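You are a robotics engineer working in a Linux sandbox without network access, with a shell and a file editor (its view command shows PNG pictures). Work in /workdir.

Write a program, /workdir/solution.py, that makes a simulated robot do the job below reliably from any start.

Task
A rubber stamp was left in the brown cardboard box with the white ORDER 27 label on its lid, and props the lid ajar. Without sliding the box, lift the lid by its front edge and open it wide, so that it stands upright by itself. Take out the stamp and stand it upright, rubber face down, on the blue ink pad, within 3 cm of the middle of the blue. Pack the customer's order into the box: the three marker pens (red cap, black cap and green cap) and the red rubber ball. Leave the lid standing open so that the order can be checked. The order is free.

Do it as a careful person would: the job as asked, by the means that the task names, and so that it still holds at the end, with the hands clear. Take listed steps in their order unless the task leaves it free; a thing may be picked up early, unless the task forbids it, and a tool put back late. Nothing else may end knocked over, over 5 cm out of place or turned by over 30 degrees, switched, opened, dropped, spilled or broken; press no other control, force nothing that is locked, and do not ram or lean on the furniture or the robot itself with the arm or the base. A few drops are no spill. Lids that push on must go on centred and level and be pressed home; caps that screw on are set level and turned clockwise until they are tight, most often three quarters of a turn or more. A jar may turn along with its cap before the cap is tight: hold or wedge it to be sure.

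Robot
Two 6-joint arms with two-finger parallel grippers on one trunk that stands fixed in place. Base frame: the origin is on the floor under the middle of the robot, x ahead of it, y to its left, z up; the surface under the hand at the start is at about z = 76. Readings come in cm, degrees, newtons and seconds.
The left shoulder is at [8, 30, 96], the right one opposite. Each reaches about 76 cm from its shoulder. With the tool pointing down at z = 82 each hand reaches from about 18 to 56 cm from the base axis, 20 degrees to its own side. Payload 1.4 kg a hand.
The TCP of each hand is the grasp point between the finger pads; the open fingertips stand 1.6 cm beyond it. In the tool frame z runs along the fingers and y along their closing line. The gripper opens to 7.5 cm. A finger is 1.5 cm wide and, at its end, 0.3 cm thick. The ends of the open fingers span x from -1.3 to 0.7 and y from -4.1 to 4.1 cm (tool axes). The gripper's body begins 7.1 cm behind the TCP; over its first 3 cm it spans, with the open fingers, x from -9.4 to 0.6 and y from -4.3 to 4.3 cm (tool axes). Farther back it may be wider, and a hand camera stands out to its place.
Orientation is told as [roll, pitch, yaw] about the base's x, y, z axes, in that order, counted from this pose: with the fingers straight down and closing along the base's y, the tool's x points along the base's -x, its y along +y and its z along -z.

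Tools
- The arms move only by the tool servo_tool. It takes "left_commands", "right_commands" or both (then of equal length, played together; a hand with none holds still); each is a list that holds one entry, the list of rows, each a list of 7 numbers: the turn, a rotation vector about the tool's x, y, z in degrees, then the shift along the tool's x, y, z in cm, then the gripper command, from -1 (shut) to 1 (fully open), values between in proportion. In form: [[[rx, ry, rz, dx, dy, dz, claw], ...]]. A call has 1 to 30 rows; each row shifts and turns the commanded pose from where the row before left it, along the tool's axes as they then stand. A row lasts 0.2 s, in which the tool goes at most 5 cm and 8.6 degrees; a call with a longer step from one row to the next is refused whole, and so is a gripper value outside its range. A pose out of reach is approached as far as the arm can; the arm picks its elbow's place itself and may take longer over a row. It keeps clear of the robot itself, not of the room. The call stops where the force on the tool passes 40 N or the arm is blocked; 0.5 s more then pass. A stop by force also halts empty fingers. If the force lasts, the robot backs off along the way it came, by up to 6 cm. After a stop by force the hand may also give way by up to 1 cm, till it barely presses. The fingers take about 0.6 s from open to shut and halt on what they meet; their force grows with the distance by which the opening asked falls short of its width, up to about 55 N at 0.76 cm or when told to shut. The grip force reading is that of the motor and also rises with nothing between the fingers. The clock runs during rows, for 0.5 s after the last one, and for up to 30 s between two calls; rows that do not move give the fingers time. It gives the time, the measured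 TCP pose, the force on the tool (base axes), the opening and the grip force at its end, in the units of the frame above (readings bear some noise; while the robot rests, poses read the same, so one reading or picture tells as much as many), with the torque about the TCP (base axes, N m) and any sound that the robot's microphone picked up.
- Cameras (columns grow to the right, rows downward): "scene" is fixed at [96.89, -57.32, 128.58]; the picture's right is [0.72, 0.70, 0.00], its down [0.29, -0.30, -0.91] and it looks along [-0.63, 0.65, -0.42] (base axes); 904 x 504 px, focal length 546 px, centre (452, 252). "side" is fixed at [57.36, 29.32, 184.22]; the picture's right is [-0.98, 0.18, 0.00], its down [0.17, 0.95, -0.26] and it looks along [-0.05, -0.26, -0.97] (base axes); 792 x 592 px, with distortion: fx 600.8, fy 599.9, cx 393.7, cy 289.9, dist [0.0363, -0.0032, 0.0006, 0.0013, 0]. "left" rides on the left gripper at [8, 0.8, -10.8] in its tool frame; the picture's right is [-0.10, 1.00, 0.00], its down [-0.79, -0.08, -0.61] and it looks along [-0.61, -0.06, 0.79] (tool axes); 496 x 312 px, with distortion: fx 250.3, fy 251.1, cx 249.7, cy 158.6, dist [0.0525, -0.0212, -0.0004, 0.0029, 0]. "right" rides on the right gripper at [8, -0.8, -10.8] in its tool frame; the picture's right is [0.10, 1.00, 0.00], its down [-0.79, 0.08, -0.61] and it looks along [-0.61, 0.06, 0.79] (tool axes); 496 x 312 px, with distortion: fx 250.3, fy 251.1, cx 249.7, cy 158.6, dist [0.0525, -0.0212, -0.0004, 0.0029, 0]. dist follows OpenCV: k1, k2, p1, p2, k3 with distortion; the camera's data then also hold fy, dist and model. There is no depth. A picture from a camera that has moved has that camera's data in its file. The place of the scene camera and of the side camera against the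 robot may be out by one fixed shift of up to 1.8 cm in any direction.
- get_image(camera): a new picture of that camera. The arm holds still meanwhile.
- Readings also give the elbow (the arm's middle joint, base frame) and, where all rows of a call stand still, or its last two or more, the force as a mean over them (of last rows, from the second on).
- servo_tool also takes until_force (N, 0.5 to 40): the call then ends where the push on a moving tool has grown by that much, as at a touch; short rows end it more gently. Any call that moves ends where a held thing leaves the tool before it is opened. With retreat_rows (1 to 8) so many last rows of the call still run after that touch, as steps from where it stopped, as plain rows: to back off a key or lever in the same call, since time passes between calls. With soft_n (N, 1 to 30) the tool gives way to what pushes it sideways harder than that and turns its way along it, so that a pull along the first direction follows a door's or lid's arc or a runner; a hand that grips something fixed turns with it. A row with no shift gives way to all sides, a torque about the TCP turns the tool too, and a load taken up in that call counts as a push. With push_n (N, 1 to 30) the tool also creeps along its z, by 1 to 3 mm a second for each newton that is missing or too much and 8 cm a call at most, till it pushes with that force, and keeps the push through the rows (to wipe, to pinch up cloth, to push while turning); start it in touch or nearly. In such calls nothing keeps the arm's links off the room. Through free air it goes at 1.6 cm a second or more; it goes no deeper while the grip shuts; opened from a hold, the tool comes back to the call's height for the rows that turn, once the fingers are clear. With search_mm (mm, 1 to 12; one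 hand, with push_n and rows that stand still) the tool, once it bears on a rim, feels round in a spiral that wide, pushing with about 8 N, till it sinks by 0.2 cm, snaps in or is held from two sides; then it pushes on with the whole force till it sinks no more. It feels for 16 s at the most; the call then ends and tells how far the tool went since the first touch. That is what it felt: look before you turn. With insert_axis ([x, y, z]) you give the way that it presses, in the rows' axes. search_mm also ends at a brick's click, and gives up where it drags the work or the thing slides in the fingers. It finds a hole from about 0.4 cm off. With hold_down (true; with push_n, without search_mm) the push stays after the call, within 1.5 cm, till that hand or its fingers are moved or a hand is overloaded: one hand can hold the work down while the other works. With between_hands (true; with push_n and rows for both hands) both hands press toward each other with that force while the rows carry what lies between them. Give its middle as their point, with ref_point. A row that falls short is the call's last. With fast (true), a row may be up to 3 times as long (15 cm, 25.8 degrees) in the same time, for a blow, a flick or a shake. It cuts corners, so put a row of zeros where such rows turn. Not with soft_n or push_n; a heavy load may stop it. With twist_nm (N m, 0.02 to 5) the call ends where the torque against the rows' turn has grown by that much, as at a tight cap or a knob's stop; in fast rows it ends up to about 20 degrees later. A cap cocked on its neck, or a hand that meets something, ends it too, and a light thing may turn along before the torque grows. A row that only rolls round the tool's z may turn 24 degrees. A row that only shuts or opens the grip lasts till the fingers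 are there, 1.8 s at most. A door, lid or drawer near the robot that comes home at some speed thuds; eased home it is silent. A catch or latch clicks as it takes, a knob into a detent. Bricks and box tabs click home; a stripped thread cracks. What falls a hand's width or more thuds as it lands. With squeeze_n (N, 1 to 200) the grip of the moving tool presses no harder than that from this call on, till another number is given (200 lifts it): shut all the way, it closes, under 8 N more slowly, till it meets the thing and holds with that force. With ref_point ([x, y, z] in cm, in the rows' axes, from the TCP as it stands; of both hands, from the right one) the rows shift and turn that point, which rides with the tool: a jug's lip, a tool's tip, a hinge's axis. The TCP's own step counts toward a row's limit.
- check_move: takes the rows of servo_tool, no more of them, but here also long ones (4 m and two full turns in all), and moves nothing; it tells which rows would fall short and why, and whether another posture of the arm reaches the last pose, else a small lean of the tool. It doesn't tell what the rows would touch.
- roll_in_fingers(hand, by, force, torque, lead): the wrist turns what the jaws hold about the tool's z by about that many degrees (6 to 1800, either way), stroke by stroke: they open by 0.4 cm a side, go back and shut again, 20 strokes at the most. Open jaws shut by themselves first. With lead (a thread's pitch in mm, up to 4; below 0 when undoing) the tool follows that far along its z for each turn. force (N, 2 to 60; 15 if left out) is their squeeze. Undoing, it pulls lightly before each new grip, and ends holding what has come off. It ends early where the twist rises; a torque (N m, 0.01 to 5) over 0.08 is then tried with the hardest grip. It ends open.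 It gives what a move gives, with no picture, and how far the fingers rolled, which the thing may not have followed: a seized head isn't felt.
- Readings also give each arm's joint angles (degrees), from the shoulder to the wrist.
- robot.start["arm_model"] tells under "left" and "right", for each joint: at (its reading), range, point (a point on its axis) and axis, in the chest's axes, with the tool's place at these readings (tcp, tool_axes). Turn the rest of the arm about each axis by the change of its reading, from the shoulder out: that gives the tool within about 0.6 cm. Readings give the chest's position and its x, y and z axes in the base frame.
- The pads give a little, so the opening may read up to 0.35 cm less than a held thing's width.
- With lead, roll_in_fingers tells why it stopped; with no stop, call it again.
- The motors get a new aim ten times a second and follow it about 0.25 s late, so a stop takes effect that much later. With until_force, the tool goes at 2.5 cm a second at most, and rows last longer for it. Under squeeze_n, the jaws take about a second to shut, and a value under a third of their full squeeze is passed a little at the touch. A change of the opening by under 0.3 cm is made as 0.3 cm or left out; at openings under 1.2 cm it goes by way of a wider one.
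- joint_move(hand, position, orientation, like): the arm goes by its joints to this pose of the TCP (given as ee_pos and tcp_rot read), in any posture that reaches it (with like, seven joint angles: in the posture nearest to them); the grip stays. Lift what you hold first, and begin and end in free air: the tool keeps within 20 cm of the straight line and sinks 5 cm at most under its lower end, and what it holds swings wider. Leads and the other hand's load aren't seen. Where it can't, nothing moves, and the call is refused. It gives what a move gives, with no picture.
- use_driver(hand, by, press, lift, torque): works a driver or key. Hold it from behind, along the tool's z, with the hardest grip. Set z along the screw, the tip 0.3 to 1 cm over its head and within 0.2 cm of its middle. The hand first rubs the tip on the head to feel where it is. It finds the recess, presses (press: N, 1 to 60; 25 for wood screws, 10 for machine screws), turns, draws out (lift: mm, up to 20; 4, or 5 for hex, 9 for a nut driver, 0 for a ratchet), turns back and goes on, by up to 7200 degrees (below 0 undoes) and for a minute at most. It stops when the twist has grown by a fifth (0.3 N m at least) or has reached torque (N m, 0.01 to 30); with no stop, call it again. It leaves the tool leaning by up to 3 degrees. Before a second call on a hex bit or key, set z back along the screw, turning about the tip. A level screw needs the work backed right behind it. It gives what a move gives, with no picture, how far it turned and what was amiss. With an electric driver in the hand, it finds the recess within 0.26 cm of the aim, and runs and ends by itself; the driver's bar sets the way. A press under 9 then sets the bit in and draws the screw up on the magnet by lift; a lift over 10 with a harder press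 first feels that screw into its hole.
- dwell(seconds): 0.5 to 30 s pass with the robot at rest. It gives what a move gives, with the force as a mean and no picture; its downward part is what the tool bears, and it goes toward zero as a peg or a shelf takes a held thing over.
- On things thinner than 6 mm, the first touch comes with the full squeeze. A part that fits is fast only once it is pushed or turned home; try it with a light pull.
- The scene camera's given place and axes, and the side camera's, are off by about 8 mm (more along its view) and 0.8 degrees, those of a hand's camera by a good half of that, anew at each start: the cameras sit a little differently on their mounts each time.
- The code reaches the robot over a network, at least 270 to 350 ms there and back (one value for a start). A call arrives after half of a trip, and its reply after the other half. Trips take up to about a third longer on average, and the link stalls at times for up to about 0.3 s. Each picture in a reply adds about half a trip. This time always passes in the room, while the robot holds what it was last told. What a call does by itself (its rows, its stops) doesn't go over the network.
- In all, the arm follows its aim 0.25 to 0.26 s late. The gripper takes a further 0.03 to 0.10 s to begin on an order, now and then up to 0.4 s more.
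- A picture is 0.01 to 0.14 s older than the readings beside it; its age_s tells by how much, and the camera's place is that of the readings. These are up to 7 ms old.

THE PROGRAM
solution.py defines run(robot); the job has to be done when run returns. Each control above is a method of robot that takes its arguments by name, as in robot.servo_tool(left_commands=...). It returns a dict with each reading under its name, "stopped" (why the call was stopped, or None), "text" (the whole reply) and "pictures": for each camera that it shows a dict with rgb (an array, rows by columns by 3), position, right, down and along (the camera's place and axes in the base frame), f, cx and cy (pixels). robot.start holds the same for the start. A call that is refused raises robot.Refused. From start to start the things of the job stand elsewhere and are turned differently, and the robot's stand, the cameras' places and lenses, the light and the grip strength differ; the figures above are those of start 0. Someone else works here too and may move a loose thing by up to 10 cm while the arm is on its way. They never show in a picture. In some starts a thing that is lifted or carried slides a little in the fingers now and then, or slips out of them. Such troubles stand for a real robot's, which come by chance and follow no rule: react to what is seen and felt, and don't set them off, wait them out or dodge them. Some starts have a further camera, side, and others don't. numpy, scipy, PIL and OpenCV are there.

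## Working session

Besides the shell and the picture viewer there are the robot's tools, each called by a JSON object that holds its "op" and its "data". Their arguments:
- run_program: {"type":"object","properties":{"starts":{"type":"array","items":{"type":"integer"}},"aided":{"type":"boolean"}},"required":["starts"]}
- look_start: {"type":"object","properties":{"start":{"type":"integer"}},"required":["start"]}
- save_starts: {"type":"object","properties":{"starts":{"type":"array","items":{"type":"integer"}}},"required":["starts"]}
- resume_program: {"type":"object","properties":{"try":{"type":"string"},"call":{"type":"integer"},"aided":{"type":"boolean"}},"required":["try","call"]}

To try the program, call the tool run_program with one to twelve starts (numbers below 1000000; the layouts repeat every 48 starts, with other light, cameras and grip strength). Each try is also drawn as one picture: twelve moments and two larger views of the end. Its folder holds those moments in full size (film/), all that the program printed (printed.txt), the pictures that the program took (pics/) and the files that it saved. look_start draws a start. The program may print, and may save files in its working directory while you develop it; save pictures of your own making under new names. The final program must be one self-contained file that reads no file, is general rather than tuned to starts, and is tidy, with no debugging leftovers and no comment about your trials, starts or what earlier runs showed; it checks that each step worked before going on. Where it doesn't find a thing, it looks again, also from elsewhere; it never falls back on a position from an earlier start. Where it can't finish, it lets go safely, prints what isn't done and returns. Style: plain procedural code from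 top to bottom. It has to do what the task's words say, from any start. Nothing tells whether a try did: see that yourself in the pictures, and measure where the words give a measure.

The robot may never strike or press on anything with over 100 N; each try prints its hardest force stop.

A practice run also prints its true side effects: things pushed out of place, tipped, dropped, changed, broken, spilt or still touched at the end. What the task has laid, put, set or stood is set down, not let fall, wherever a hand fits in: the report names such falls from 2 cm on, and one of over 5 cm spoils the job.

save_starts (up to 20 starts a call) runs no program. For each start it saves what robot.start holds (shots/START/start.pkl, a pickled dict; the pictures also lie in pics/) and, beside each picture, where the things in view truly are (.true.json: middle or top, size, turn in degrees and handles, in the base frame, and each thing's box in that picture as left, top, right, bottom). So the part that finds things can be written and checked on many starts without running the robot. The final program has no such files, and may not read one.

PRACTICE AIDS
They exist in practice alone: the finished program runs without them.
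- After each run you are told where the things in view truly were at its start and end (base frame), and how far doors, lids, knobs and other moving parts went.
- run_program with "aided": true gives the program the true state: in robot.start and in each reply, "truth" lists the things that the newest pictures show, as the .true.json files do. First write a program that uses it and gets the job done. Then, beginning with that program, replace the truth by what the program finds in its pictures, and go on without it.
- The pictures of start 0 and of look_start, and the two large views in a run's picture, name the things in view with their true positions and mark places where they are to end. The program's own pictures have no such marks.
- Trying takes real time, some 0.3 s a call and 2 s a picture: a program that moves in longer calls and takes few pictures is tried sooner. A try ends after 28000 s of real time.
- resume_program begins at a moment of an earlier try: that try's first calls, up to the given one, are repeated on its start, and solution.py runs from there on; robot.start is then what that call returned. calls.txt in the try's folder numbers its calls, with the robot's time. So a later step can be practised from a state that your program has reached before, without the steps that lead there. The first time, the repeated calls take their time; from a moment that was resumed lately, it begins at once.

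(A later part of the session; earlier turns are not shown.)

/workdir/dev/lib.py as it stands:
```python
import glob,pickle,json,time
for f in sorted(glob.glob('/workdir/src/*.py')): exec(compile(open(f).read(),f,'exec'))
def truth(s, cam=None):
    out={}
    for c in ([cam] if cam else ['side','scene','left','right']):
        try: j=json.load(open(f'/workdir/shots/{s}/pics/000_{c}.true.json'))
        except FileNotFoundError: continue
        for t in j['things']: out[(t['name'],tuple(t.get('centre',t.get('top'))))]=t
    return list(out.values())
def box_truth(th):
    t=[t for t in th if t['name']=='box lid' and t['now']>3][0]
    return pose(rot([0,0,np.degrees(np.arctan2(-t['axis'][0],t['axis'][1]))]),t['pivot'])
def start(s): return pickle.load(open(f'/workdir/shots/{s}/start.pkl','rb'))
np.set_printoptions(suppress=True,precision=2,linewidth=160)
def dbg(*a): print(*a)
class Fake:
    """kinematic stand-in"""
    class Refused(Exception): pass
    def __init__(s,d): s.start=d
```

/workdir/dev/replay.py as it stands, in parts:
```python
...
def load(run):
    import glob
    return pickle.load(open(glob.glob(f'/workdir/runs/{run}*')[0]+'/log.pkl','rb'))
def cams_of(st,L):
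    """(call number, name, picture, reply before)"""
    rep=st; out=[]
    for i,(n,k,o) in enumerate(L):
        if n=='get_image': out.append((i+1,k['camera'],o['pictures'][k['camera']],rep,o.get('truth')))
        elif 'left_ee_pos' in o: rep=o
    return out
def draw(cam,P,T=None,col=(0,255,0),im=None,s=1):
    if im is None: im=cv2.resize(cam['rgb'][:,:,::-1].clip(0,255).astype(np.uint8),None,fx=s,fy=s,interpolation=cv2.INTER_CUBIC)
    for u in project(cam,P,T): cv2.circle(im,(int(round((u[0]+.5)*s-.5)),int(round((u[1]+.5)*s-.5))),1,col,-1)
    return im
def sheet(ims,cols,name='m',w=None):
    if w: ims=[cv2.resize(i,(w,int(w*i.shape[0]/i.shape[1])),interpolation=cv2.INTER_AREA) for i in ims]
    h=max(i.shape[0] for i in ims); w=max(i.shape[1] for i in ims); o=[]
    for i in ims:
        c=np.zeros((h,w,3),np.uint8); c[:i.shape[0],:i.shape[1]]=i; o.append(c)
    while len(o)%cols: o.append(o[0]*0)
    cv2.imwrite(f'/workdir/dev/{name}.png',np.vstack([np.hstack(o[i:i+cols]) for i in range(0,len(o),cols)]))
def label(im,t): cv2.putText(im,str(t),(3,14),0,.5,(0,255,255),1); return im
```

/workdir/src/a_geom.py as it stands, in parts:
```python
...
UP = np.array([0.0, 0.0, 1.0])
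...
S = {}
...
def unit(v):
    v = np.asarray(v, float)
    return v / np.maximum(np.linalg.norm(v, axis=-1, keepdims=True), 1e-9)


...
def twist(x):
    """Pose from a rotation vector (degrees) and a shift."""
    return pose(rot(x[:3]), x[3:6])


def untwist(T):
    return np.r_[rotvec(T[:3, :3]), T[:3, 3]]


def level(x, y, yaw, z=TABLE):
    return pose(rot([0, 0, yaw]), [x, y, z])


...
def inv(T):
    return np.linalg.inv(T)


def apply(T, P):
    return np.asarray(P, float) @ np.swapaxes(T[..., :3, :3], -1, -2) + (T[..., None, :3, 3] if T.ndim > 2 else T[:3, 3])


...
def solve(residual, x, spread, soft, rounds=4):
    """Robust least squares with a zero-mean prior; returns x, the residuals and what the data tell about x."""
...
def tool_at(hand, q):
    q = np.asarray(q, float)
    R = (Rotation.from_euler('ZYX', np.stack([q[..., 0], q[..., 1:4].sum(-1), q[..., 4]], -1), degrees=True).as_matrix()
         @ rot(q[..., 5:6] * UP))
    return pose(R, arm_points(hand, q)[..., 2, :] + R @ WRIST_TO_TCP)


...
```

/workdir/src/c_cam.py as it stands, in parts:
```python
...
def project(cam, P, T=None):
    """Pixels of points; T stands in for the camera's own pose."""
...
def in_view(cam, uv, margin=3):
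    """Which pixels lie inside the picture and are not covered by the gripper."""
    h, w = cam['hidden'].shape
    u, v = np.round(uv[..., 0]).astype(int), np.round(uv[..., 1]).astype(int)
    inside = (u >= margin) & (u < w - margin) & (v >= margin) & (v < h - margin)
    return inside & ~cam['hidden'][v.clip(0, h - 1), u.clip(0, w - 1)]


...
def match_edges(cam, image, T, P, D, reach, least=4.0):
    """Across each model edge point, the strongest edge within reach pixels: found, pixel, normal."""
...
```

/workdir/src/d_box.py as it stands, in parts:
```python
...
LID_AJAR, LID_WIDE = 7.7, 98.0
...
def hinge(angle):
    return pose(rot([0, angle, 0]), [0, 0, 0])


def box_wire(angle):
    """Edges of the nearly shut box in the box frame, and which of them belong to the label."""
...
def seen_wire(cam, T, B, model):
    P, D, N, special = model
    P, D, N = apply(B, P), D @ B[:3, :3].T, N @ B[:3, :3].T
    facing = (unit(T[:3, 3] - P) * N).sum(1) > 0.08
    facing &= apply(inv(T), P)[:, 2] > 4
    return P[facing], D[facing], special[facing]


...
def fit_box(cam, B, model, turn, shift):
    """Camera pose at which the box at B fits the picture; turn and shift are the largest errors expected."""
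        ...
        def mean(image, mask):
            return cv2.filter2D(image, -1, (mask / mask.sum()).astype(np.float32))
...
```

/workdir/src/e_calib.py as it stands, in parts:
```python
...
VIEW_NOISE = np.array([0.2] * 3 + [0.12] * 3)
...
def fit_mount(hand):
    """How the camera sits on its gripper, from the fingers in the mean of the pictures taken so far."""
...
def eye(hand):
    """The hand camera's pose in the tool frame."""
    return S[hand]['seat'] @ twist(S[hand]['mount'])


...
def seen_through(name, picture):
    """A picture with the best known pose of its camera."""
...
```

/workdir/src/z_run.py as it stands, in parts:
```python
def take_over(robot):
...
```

View /workdir/dev/m.png

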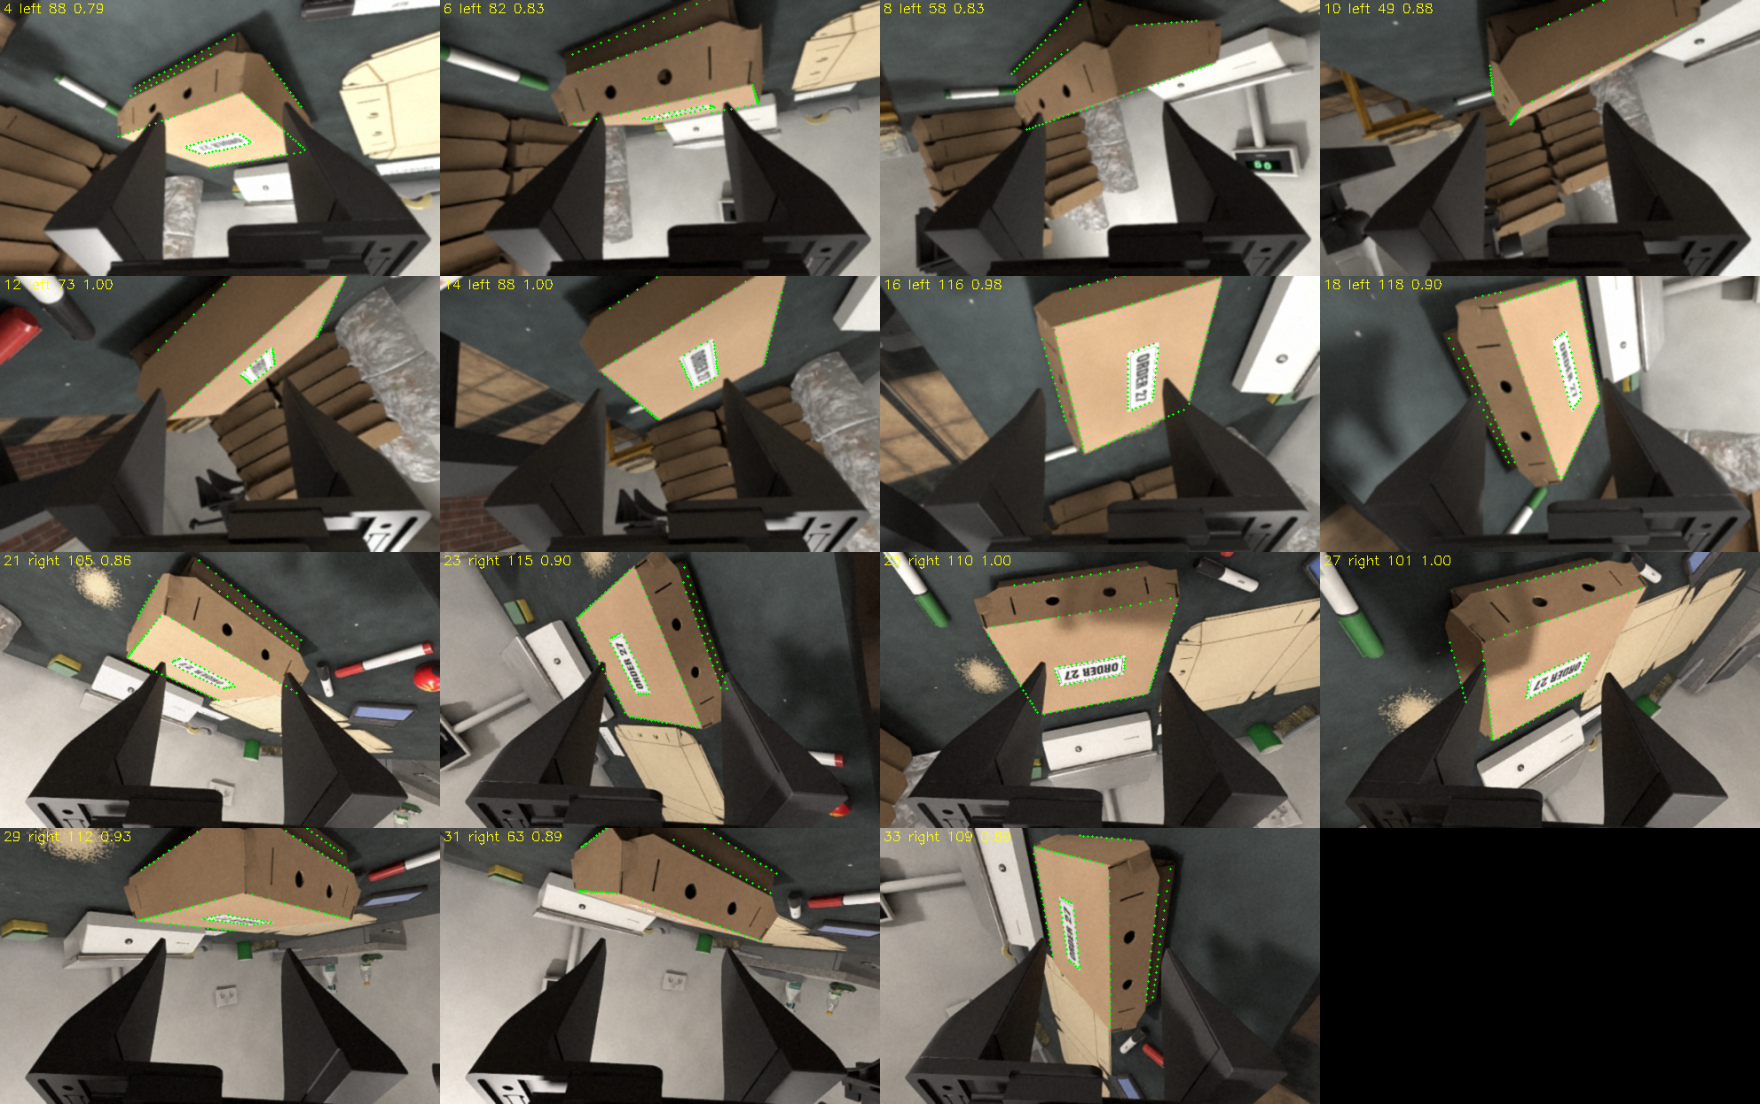

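```bash
cd /workdir; cat > dev/t1.py <<'E'
exec(open('/workdir/dev/replay.py').read())
st,L=load('008'); take_over(Fake(st))
B=box_truth(truth(3)); S['box']=B
model=box_wire(LID_AJAR)
S['left']['offset']=np.array([ 0.61,1.68,-0.05,6.61,1.01,-1.02]); S['right']['offset']=np.array([2.34,-0.73,1.43,-0.33,2.25,-2.41])
Be=level(70.25,-3.76,1.25,76.1)
V={'left':[],'right':[]}
for n,name,pic,rep,_ in cams_of(st,L):
    if n>33: break
    S['reply']=rep; cam=seen_through(name,pic); S[name]['pictures'].append(cam['rgb'])
    fit=fit_box(cam,Be,model,4,2)
    cam2=dict(cam,T=fit['T']); fit=fit_box(cam2,Be,model,5,5)
    V[name].append((n,cam['q'],B@inv(Be)@fit['T'],fit['info']))
for h in V:
    print('mount0',S[h]['mount']); fit_mount(h); print('mount',S[h]['mount'], np.sqrt(np.diag(np.linalg.inv(S[h]['fingers'][1].T@S[h]['fingers'][1]))))
    def res(x,w=True):
        o=[]
        for n,q,T,H in V[h]:
            W=np.linalg.cholesky(np.linalg.inv(np.linalg.inv(H/3+1e-3*np.eye(6))+np.diag(VIEW_NOISE**2))).T
            e=untwist(inv(T)@tool_at(h,q+x[:6])@S[h]['seat']@twist(x[6:12]))
            o.append(W@e if w else e)
        return np.concatenate(o)
    x,r,H=solve(res,np.zeros(12),[5]*6+[1]*6,5,5)
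    print(h,x,np.sqrt(np.diag(np.linalg.inv(H))))
    for v,e,rr in zip(V[h],res(x,False).reshape(-1,6),r.reshape(-1,6)): print(v[0],e,round(np.linalg.norm(rr),1),np.sqrt(np.diag(np.linalg.inv(v[3]/3))))
E
python3 dev/t1.py
```

```text
mount0 [-0.33 -0.22 -0.22  0.06  0.45  0.45]
mount [-0.57 -0.12 -0.3   0.03  0.38  0.45] [0.18 0.27 0.15 0.07 0.04 0.04]
left [ 1.9   4.14 -4.3   7.82  1.3  -0.07 -0.57 -0.26 -0.39  0.71 -0.44  1.46] [      0.12       0.27       0.38       0.32       0.19 3705374.1    15310.78 2279796.68 2921005.34  767018.48   15581.77   11773.76]
4 [ 0.06 -1.03 -0.82  0.47 -0.35 -0.8 ] 6.0 [0.24 0.45 0.33 0.26 0.16 0.13]
6 [ 0.04  0.62  0.44 -0.69  0.47 -0.59] 5.4 [0.24 0.34 0.3  0.2  0.12 0.1 ]
8 [0.32 0.38 0.33 0.03 0.84 0.09] 5.1 [0.62 0.71 0.37 0.42 0.29 0.17]
10 [-1.08  1.36  0.47 -0.08 -0.62  0.08] 5.6 [0.83 0.6  0.26 0.36 0.39 0.21]
12 [ 2.07  3.45  1.52 -3.34  1.54  0.96] 9.9 [0.96 0.88 0.35 0.53 0.53 0.24]
14 [-0.55  0.45  0.53 -0.25 -0.73  0.27] 3.8 [0.38 0.33 0.3  0.23 0.21 0.12]
16 [ 0.06 -0.04 -0.22 -0.1  -0.4   0.29] 3.5 [0.32 0.31 0.21 0.21 0.2  0.1 ]
18 [ 1.35 -0.59 -0.45  0.73  0.98 -0.11] 5.6 [0.29 0.25 0.18 0.15 0.19 0.11]
mount0 [-0.03 -0.18 -0.06 -0.11  0.19  0.26]
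mount [-0.14 -0.11 -0.08 -0.13  0.15  0.28] [0.18 0.26 0.15 0.07 0.04 0.04]
right [ 0.95 -0.23  0.23  0.09  2.42 -2.41 -0.    0.03 -0.05 -0.2  -0.11  0.82] [0.14 0.43 0.56 0.38 0.3   nan  nan  nan  nan  nan  nan  nan]
21 [ 0.44  0.66  0.48 -0.01  0.58 -1.11] 6.8 [0.25 0.32 0.28 0.21 0.17 0.13]
23 [-0.37  0.08 -0.06 -0.01 -0.27 -0.06] 1.1 [0.42 0.25 0.25 0.16 0.3  0.11]
25 [ 0.07  0.31  0.25 -0.43  0.02  0.11] 1.6 [0.24 0.54 0.31 0.38 0.15 0.08]
27 [-0.    0.21 -0.11 -0.21 -0.02  0.02] 1.0 [0.26 0.46 0.25 0.27 0.15 0.1 ]
29 [ 0.04  0.1  -0.21 -0.1  -0.03  0.05] 1.0 [0.16 0.45 0.25 0.26 0.1  0.09]
31 [-0.02  0.16  0.15 -0.21 -0.04  0.38] 2.2 [0.33 0.61 0.3  0.38 0.18 0.16]
33 [-0.09 -0.26  0.17  0.2  -0.07 -0.01] 1.4 [0.3  0.24 0.22 0.14 0.18 0.15]/workdir/dev/t1.py:24: RuntimeWarning: invalid value encountered in sqrt
  print(h,x,np.sqrt(np.diag(np.linalg.inv(H))))
```

```bash
cd /workdir; cat >> dev/t1.py <<'E'
ims=[]
for n,name,pic,rep,_ in cams_of(st,L):
    if n in (4,21,12,6):
        S['reply']=rep; cam=seen_through(name,pic); T=[v[2] for v in V[name] if v[0]==n][0]
        cam['rgb']=255*(cam['rgb']/255)**.6
        ims.append(label(draw(cam,seen_wire(cam,T,B,model)[0],T,s=2)[:400,100:900],n))
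sheet(ims,2)
E
python3 dev/t1.py >/dev/null 2>&1
```

```text
(no output)
```

View /workdir/dev/m.png

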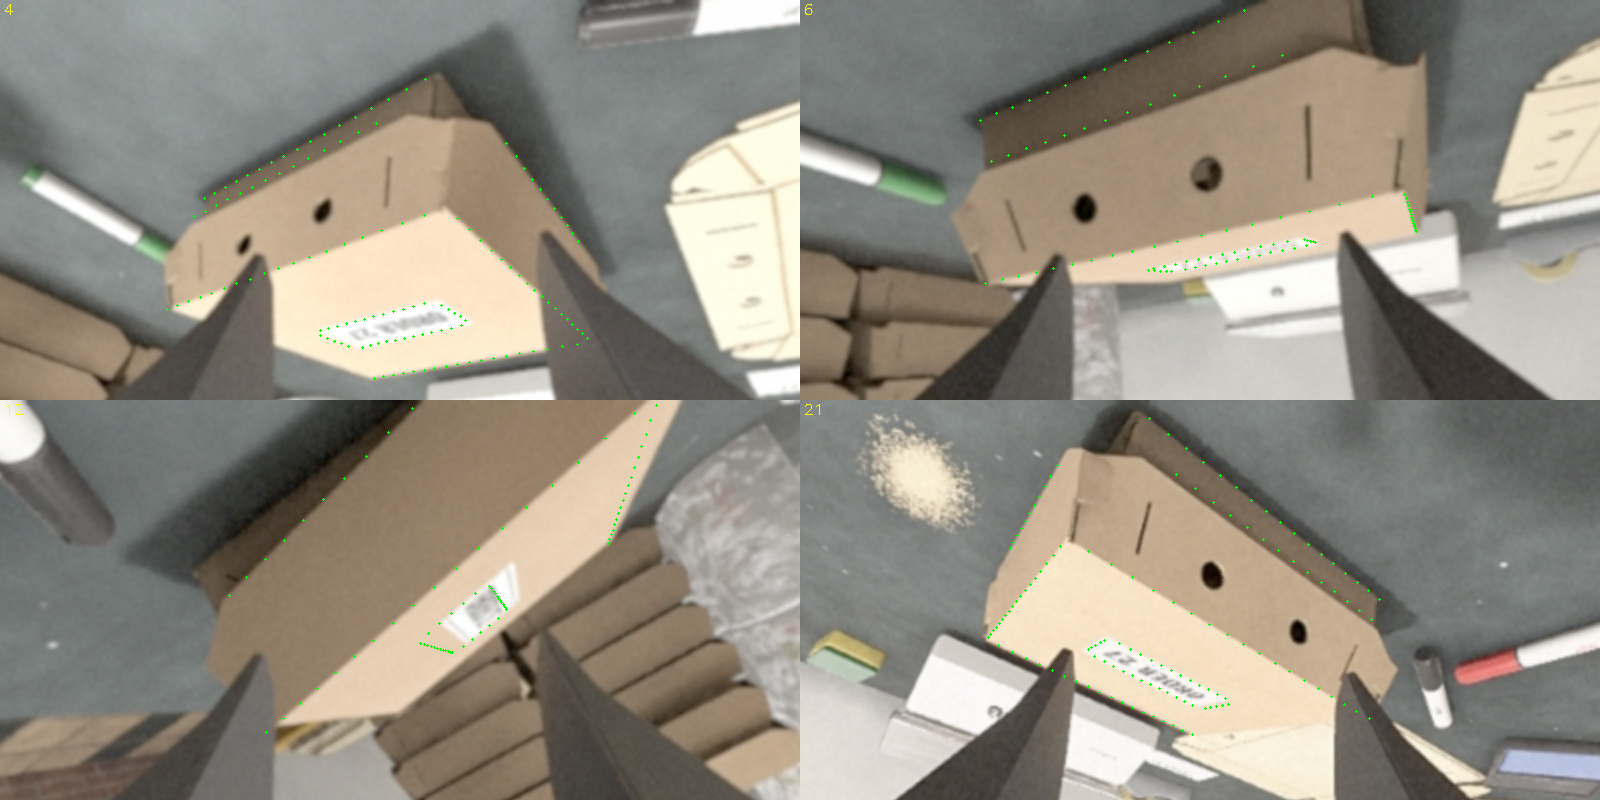

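```bash
cd /workdir; cat dev/fitbox.py | head -80; python3 - <<'E'
import pickle
L=pickle.load(open('/workdir/runs/005_start3/log.pkl','rb'))
print(type(L),len(L),L[0].keys(),L[0]['pic'].keys(),type(L[0]['r']))
E
```

```text
from vis0 import *
from scipy.optimize import least_squares
from scipy.sparse import lil_matrix
names='h xf xb w xl zl ws zs xc lx ly xt wt'.split()
g0=np.array([6.0,22.7,1.6,10.9,24.5,0.2,12.5,0.3,12.1,2.4,5,23.4,10.9])
def segs(g,ang):
    h,xf,xb,w,xl,zl,ws,zs,xc,lx,ly,xt,wt=g
    L=rot([0,ang,0]); c=np.sqrt(.5)
    s=[]
    def add(a,b,n,lid=True):
        R=L if lid else np.eye(3); s.append((R@np.array(a,float),R@np.array(b,float),R@unit(n)))
    add([-xf,-w+1,h],[-xf,w-1,h],[0,0,1]); add([-xb,-w+1,h],[-xb,w-1,h],[0,0,1])
    for k in(-1,1):
        add([-xf+1,k*w,h],[-xb-1,k*w,h],[0,0,1])
        add([-xc-lx+.5,k*ly,h],[-xc+lx-.5,k*ly,h],[0,0,1]); add([-xc+k*lx,-ly+.5,h],[-xc+k*lx,ly-.5,h],[0,0,1])
        add([-20,k*ws,zs],[-6,k*ws,zs],[0,k,.25])
    add([-xl,-8,zl],[-xl,8,zl],[-1,0,.25])
    add([-xt,-9,0],[-xt,9,0],[-1,0,-0.2],False)
    add([-22,wt,0],[-17,wt,0],[0,1,-0.4],False); add([-22,-wt,0],[-17,-wt,0],[0,-1,-0.4],False)
    return s
def pts(g,B,ang,n=10):
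    t=np.linspace(0,1,n)[:,None]; s=segs(g,ang)
    P=np.vstack([a+(b-a)*t for a,b,_ in s]); D=np.vstack([np.tile(unit(b-a),(n,1)) for a,b,_ in s]); N=np.vstack([np.tile(m,(n,1)) for _,_,m in s])
    return app(B,P),D@B[:3,:3].T,N@B[:3,:3].T
def camT(c,x): return pose(rot(x[:3])@c['T'][:3,:3],c['T'][:3,3]+x[3:])
def match(c,T,g,B,ang,rng):
    P,D,N=pts(g,B,ang); uv=project(c,P,T); d=project(c,P+D*.1,T)-uv; d/=np.linalg.norm(d,axis=1)[:,None]; n=d[:,::-1]*[1,-1]
    V=T[:3,3]-P; V/=np.linalg.norm(V,axis=1)[:,None]
    H,W=c['rgb'].shape[:2]
    ok=((V*N).sum(1)>.1)&(uv[:,0]>5)&(uv[:,0]<W-5)&(uv[:,1]>5)&(uv[:,1]<H-5)
    o=np.arange(-rng,rng+.01,.25); Q=uv[:,None]+n[:,None]*o[None,:,None]
    f=lambda Q:np.stack([map_coordinates(c['f'][...,k],[Q[...,1],Q[...,0]],order=1,mode='nearest') for k in range(3)],-1)
    G=np.linalg.norm(sum(f(Q+n[:,None]*.6+d[:,None]*e)-f(Q-n[:,None]*.6+d[:,None]*e) for e in(-2,0,2)),axis=-1)/3
    k=(G*np.exp(-.5*(o/rng)**2)).argmax(1); ok&=(G[np.arange(len(k)),k]>5)&(k>0)&(k<len(o)-1)
    return ok,uv+n*o[k][:,None],n
if __name__=='__main__':
  views=[]
  for s in range(48):
    d=pickle.load(open(f'../shots/{s}/start.pkl','rb')); B,ang=box_truth(truth(s))
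    for cn in('scene','side'):
        c=camera(d['pictures'][cn]); c['f']=cv2.GaussianBlur(c['rgb'].astype(np.float32),(0,0),.6)
        # coarse shift by the label
        P=app(B,np.array([[-12.1,0,6.0]])@rot([0,ang,0]).T); u=project(c,P)[0]
        hsv=cv2.cvtColor(c['rgb'],cv2.COLOR_RGB2HSV); m=((hsv[...,1]<40)&(hsv[...,2]>140)).astype(np.uint8)
        m=cv2.morphologyEx(m,cv2.MORPH_CLOSE,np.ones((7,7))); k,lab,st,ce=cv2.connectedComponentsWithStats(m)
        cand=[i for i in range(1,k) if 200<st[i,4]<5000 and np.linalg.norm(ce[i]-u)<28]
        if len(cand)!=1: continue
        x=least_squares(lambda x:np.r_[project(c,P,camT(c,x))[0]-ce[cand[0]],x[:3]/.5,x[3:]/.9],np.zeros(6)).x
        views.append(dict(s=s,cn=cn,c=c,B=B,ang=ang,x=x))
  print(len(views)); g=g0.copy()
  for rng in(5,4,3,3,2,2):
    ms=[match(v['c'],camT(v['c'],v['x']),g,v['B'],v['ang'],rng) for v in views]
    def rv(v,m,g,x):
        P=pts(g,v['B'],v['ang'])[0]; r=((project(v['c'],P,camT(v['c'],x))-m[1])*m[2]).sum(1)*m[0]
        return np.r_[r/1.0,x[:3]/.5,x[3:]/.9]
    for it in range(3):
        A=np.eye(len(g))*.01; b=np.zeros(len(g)); st=[]
        for v,m in zip(views,ms):
            r=rv(v,m,g,v['x']); w=1/(1+(r/.7)**2); w[-6:]=1
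            Jg=np.array([(rv(v,m,g+e*1e-3,v['x'])-r)/1e-3 for e in np.eye(len(g))]).T
            Jx=np.array([(rv(v,m,g,v['x']+e*1e-3)-r)/1e-3 for e in np.eye(6)]).T
            Hxx=np.linalg.inv(Jx.T@(Jx*w[:,None])); Hgx=Jg.T@(Jx*w[:,None]); bx=Jx.T@(w*r)
            A+=Jg.T@(Jg*w[:,None])-Hgx@Hxx@Hgx.T; b+=Jg.T@(w*r)-Hgx@Hxx@bx; st.append((Hxx,Hgx,bx))
        dg=-np.linalg.solve(A,b); g=g+dg
        for v,(Hxx,Hgx,bx) in zip(views,st): v['x']=v['x']-Hxx@(bx+Hgx.T@dg)
    print(dict(zip(names,np.round(g,2).tolist())))
  for cn in('scene','side'):
    X=np.array([v['x'] for v in views if v['cn']==cn]); print(cn,X.mean(0).round(2),X.std(0).round(2))
  ims=[]
  for v in views[2:60:5]:
    c=v['c'];T=camT(c,v['x']); P,D,N=pts(g,v['B'],v['ang']); uv=project(c,P,T); m=uv.mean(0); k=180/np.abs(uv-m).max()
    im=cv2.warpAffine(c['rgb'][:,:,::-1],np.array([[k,0,200-k*m[0]],[0,k,200-k*m[1]]]),(400,400),flags=cv2.INTER_CUBIC)
    ok=match(c,T,g,v['B'],v['ang'],2)[0]
    for u in uv[ok]: cv2.circle(im,tuple(np.round((u-m)*k+200).astype(int)),1,(0,0,255),-1)
    ims.append(im)
  cv2.imwrite('m.png',np.vstack([np.hstack(ims[i:i+4]) for i in range(0,8,4)]))
<class 'list'> 36 dict_keys(['hand', 'pic', 'r', 'B', 'G']) dict_keys(['position', 'right', 'down', 'along', 'f', 'cx', 'cy', 'fy', 'dist', 'model', 'age_s', 'rgb']) <class 'dict'>
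```

```bash
cd /workdir; cat > dev/t2.py <<'E'
exec(open('/workdir/dev/replay.py').read())
full=box_wire(LID_AJAR); Pl=full[0]@hinge(LID_AJAR)[:3,:3]
keep=~((Pl[:,0]<-24.2)&(Pl[:,2]<1)); model=tuple(a[keep] for a in full)
out=[]
for s in (0,2,3):
    L=pickle.load(open(f'/workdir/runs/005_start{s}/log.pkl','rb'))
    take_over(Fake(start(s)))
    for i,v in enumerate(L):
        S['reply']=v['r']; cam=seen_through(v['hand'],v['pic']); B=box_truth(truth(s))
        fit=fit_box(cam,B,model,9,4)
        if fit and fit['share']>.85 and fit['count']>70:
            cam['T']=fit['T']; fit=fit_box(cam,B,model,3,3); cam['T']=fit['T']
            out.append((s,i,cam,B,fit['count'],fit['share']))
print(len(out)); pickle.dump(out,open('/workdir/dev/closed.pkl','wb'))
E
python3 dev/t2.py; cat > dev/t3.py <<'E'
exec(open('/workdir/dev/replay.py').read())
V=pickle.load(open('/workdir/dev/closed.pkl','rb'))
def rect(cam,T,o,a,b,na,nb,k=25):
    P=o+np.arange(na*k)[None,:,None]/k*a+np.arange(nb*k)[:,None,None]/k*b
    uv=project(cam,apply(T,P.reshape(-1,3))).reshape(P.shape[0],P.shape[1],2).astype(np.float32)
    im=(255*(cv2.remap(cam['rgb'],uv[...,0],uv[...,1],cv2.INTER_CUBIC).clip(0,255)/255)**.6)[...,::-1].astype(np.uint8).copy()
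    for i in range(0,na):
        for j in range(0,nb): cv2.circle(im,(i*k,j*k),1,(255,0,0) if (i%5 or j%5) else (0,0,255),-1)
    return im
ims=[]
sc=[(apply(inv(B),c['T'][:3,3]),i) for i,(s,_,c,B,_,_) in enumerate(V)]
sc.sort(key=lambda t:unit(t[0]-[-24,0,7])[0])
for e,i in sc[:6]:
    s,_,c,B,_,_=V[i]; ims.append(label(rect(c,B@hinge(7.7),np.array([-23.75,15,8.17]),np.array([0,-1,0]),unit([-.65,0,-6.05]),30,10),f'{s} {e}'))
sc.sort(key=lambda t:-abs(unit(t[0]-[-12,0,7])[1]))
for e,i in sc[:4]:
    s,_,c,B,_,_=V[i]; k=np.sign(e[1]); ims.append(label(rect(c,B@hinge(7.7),np.array([-25,k*11.0,8.17]),np.array([1,0,0]),unit([0,k*1.43,-5.84]),30,10),f'{s} {e}'))
sheet(ims,2)
E
python3 dev/t3.py
```

```text
87
```

View /workdir/dev/m.png

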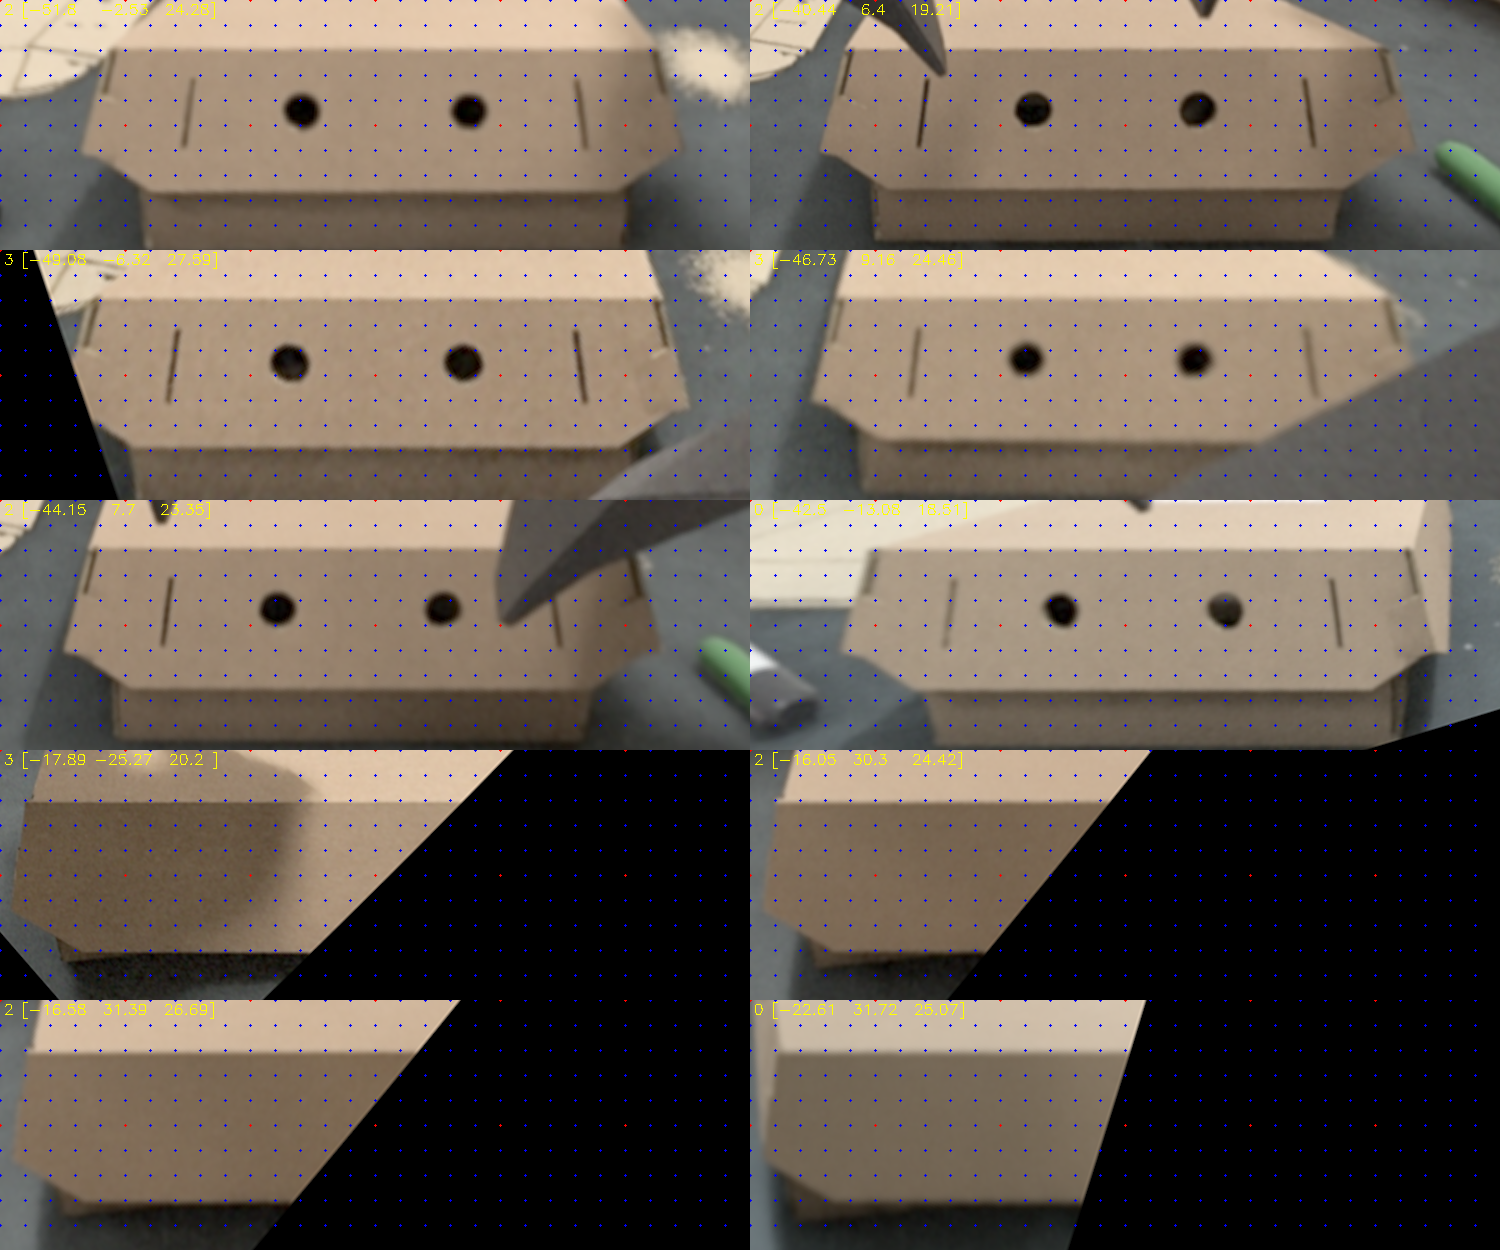

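```bash
cd /workdir; cat > dev/geo.py <<'E'
exec(open('/workdir/dev/replay.py').read())
G0=dict(h=6.0,hb=6.0,xf=-23.0,xb=-.8,w=11.0,xl=-24.2,zl=.6,wl=9.4,xc=-23.9,wc=12.1,zc=2.1,ws=12.4,zs=.4,xs=-21.5,lc=-12.1,lx=2.5,ly=5.4,hs=.43,hy=3.35,hr=.68,xt=-22.9,wt=10.9,zt=0.0)
names=list(G0)
def model_of(g,counts=None):
    g=dict(zip(names,g)); globals().update({'_'+k:v for k,v in g.items()})
    s=[]; H=hinge(LID_AJAR)[:3,:3]
    def add(a,b,n,c,lab=False,lid=True):
        R=H if lid else np.eye(3); t=(np.arange(c)[:,None]+.5)/c; a,b=R@np.array(a,float),R@np.array(b,float)
        s.append((a+(b-a)*t,np.tile(unit(b-a),(c,1)),np.tile(R@unit(n),(c,1)),np.full(c,lab)))
    ht=lambda x:_hb+(_h-_hb)*(x-_xb)/(_xf-_xb)
    add([_xf,-_w+.5,_h],[_xf,_w-.5,_h],[-.6,0,1],16); add([_xb,-_w+.5,_hb],[_xb,_w-.5,_hb],UP,16)
    add([_xl,-_wl+.3,_zl],[_xl,_wl-.3,_zl],[-1,0,.1],16)
    add([_xt,-10,_zt],[_xt,10,_zt],[-1,0,-.45],14,lid=False)
    for k in (-1,1):
        add([_xf+.5,k*_w,_h],[_xb-.5,k*_w,_hb],[0,.4*k,1],16)
        add([_lc-_lx+.4,k*_ly,ht(_lc-_lx)],[_lc+_lx-.4,k*_ly,ht(_lc+_lx)],UP,5,True); add([_lc+k*_lx,-_ly+.4,ht(_lc+k*_lx)],[_lc+k*_lx,_ly-.4,ht(_lc+k*_lx)],UP,12,True)
        add([-20,k*_ws,_zs],[-6,k*_ws,_zs],[0,k,.25],10)
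        add([_xl,k*_wl,_zl],[_xc,k*_wc,_zc],[-1,0,.1],4)
        add([_xs,k*_ws,_zs],[_xc,k*_wc,_zc],[0,k,.2],4)
        add([_xc,k*_wc,_zc],[_xf,k*_w,_h],[-.5,k*.5,.1],5)
        add([-22,k*_wt,_zt],[-19,k*_wt,_zt],[0,k,-1.0],3,lid=False)
        top,low=np.array([_xf,k*_hy,_h]),np.array([_xl,k*_hy,_zl]); c=top+_hs*(low-top); d=unit(low-top)
        for a in np.arange(8)*np.pi/4:
            r=np.cos(a)*d+np.sin(a)*np.array([0,1,0]); t=-np.sin(a)*d+np.cos(a)*np.array([0,1,0])
            add(c+_hr*r-.1*t,c+_hr*r+.1*t,[-1,0,-.2],1)
    return tuple(np.concatenate([p[i] for p in s]) for i in range(4))
if __name__=='__main__':
    V=pickle.load(open('/workdir/dev/closed.pkl','rb')); g=np.array(list(G0.values())); views=[]; arms={}
    for s,i,cam,B,_,_ in V:
        if (s,cam['hand']) not in arms:
            take_over(Fake(start(s))); arms[s,cam['hand']]=dict(seat=S[cam['hand']]['seat'],x=np.zeros(12),i=len(arms))
        views.append(dict(cam=cam,B=B,arm=arms[s,cam['hand']],x=np.zeros(6),T0=cam['T']))
    def camT(v,a,x): return tool_at(v['cam']['hand'],v['cam']['q']+a[:6])@v['arm']['seat']@twist(a[6:])@twist(x)
    for a in arms.values():
        vs=[v for v in views if v['arm'] is a]
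        a['x']=solve(lambda y:np.concatenate([untwist(inv(v['T0'])@camT(v,y,np.zeros(6)))/.5 for v in vs]),np.zeros(12),[3]*6+[.35]*6,2)[0]
        for v in vs: v['x']=untwist(inv(camT(v,a['x'],np.zeros(6)))@v['T0'])
    ng=len(g); na=12*len(arms)
    for it,reach in enumerate((8,7,6,5,4,4,3,3,2,2,2)):
        N=ng+na+6*len(views); A=np.zeros((N,N)); b=np.zeros(N); M0=model_of(g); Ms=[model_of(g+e*1e-3)[0] for e in np.eye(ng)]; sh=[]
        for j,v in enumerate(views):
            cam,a,B=v['cam'],v['arm'],v['B']; T=camT(v,a['x'],v['x'])
            P,D,Nn=apply(B,M0[0]),M0[1]@B[:3,:3].T,M0[2]@B[:3,:3].T
            use=((unit(T[:3,3]-P)*Nn).sum(1)>.08)&in_view(cam,project(cam,P,T))
            ok,hit,n=match_edges(cam,cam['rgb'],T,P,D,reach); sp=M0[3]
            ok[sp],hit[sp],_=match_edges(cam,2*(cam['rgb'][...,0]-cam['rgb'][...,2]),T,P[sp],D[sp],reach); ok&=use
            f=lambda P,T:((project(cam,P,T)-hit)*n).sum(1)*ok/.8
            r=f(P,T); sh.append((np.abs(r[ok])<1.1).sum()/use.sum())
            J=np.array([(f(apply(B,m),T)-r)/1e-3 for m in Ms]+[(f(P,camT(v,a['x']+e*1e-3,v['x']))-r)/1e-3 for e in np.eye(12)]+[(f(P,camT(v,a['x'],v['x']+e*1e-3))-r)/1e-3 for e in np.eye(6)]).T
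            w=1/(1+(r/(reach/2.5))**2)/3; ix=np.r_[np.arange(ng),ng+12*a['i']+np.arange(12),ng+na+6*j+np.arange(6)]
            A[np.ix_(ix,ix)]+=J.T@(J*w[:,None]); b[ix]+=J.T@(w*r); v['r']=r; v['ok']=ok
        xs=np.concatenate([g-np.array(list(G0.values()))]+[a['x'] for a in arms.values()]+[v['x'] for v in views])
        sp=np.concatenate([[1]*(ng-1)+[.03]]+[[1.5,1.5,1.5,3,3,3]+[.3]*3+[.4]*3]*len(arms)+[[.15]*3+[.1]*3]*len(views))
        A+=np.diag(sp**-2); b+=xs/sp**2; d=-np.linalg.solve(A,b); g=g+d[:ng]
        for a in arms.values(): a['x']=a['x']+d[ng+12*a['i']:][:12]
        for j,v in enumerate(views): v['x']=v['x']+d[ng+na+6*j:][:6]
        if it in(0,5,10): print(np.mean(sh).round(2),dict(zip(names,g.round(2).tolist())))
    print(np.sqrt(np.diag(np.linalg.inv(A)))[:ng]); print(np.array([v['x'] for v in views]).std(0))
    for k,a in arms.items(): print(k,a['x'])
    ims=[]; M=model_of(g)
    for v in views[3::11][:8]:
        T=camT(v,v['arm']['x'],v['x']); c=dict(v['cam']); c['rgb']=255*(c['rgb']/255)**.6; P=seen_wire(c,T,v['B'],M)[0]; u=project(c,P,T).mean(0)*2
        im=draw(c,P,T,s=2); ims.append(cv2.getRectSubPix(im,(440,400),(float(np.round(u[0])-.5),float(np.round(u[1])-.5))))
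    sheet(ims,4)
E
time python3 dev/geo.py
```

```text
0.24 {'h': 6.47, 'hb': 6.57, 'xf': -24.04, 'xb': -1.05, 'w': 11.58, 'xl': -24.85, 'zl': 0.56, 'wl': 9.6, 'xc': -24.81, 'wc': 12.41, 'zc': 2.26, 'ws': 12.93, 'zs': 0.51, 'xs': -22.07, 'lc': -12.55, 'lx': 2.54, 'ly': 5.58, 'hs': 0.43, 'hy': 3.5, 'hr': 0.62, 'xt': -23.43, 'wt': 10.9, 'zt': -0.06}
0.94 {'h': 6.02, 'hb': 5.9, 'xf': -24.14, 'xb': -1.08, 'w': 11.53, 'xl': -24.82, 'zl': 0.03, 'wl': 9.6, 'xc': -24.95, 'wc': 12.48, 'zc': 1.94, 'ws': 12.96, 'zs': 0.18, 'xs': -22.13, 'lc': -12.56, 'lx': 2.53, 'ly': 5.54, 'hs': 0.43, 'hy': 3.51, 'hr': 0.71, 'xt': -24.01, 'wt': 10.9, 'zt': -0.03}
0.93 {'h': 6.0, 'hb': 5.88, 'xf': -24.18, 'xb': -1.08, 'w': 11.53, 'xl': -24.87, 'zl': 0.03, 'wl': 9.62, 'xc': -24.99, 'wc': 12.49, 'zc': 1.92, 'ws': 12.97, 'zs': 0.16, 'xs': -22.18, 'lc': -12.57, 'lx': 2.53, 'ly': 5.54, 'hs': 0.43, 'hy': 3.51, 'hr': 0.71, 'xt': -24.06, 'wt': 10.9, 'zt': -0.02}
[0.07 0.09 0.07 0.09 0.02 0.07 0.07 0.05 0.07 0.03 0.08 0.03 0.08 0.08 0.07 0.01 0.01 0.   0.01 0.01 0.09 1.   0.03]
[0.11 0.16 0.06 0.11 0.09 0.07]
(0, 'right') [-0.56  0.5  -0.22  0.95 -1.16 -0.87  0.29 -0.02 -0.04  0.1   0.39 -0.61]
(0, 'left') [ 0.16  1.77 -1.88  4.42 -1.11  3.91 -0.16  0.48  0.42  0.04 -0.04 -0.25]
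(2, 'right') [ 0.61  0.6  -0.11  1.05  1.46  0.83 -0.43  0.44  0.33  0.12 -0.29 -0.54]
(2, 'left') [ 0.41  0.08  1.1  -1.32  1.9  -1.25  0.08  0.27  0.19  0.03  0.23 -1.22]
(3, 'right') [ 1.12  0.33 -0.11  0.38  2.1  -2.23 -0.16 -0.12 -0.09 -0.18 -0.11  0.37]
(3, 'left') [ 1.28  4.82 -5.05  8.13  1.47 -0.64 -0.23  0.21  0.05  0.7   0.24  0.81]
real	0m14.392s
user	0m12.281s
sys	0m0.316s
```

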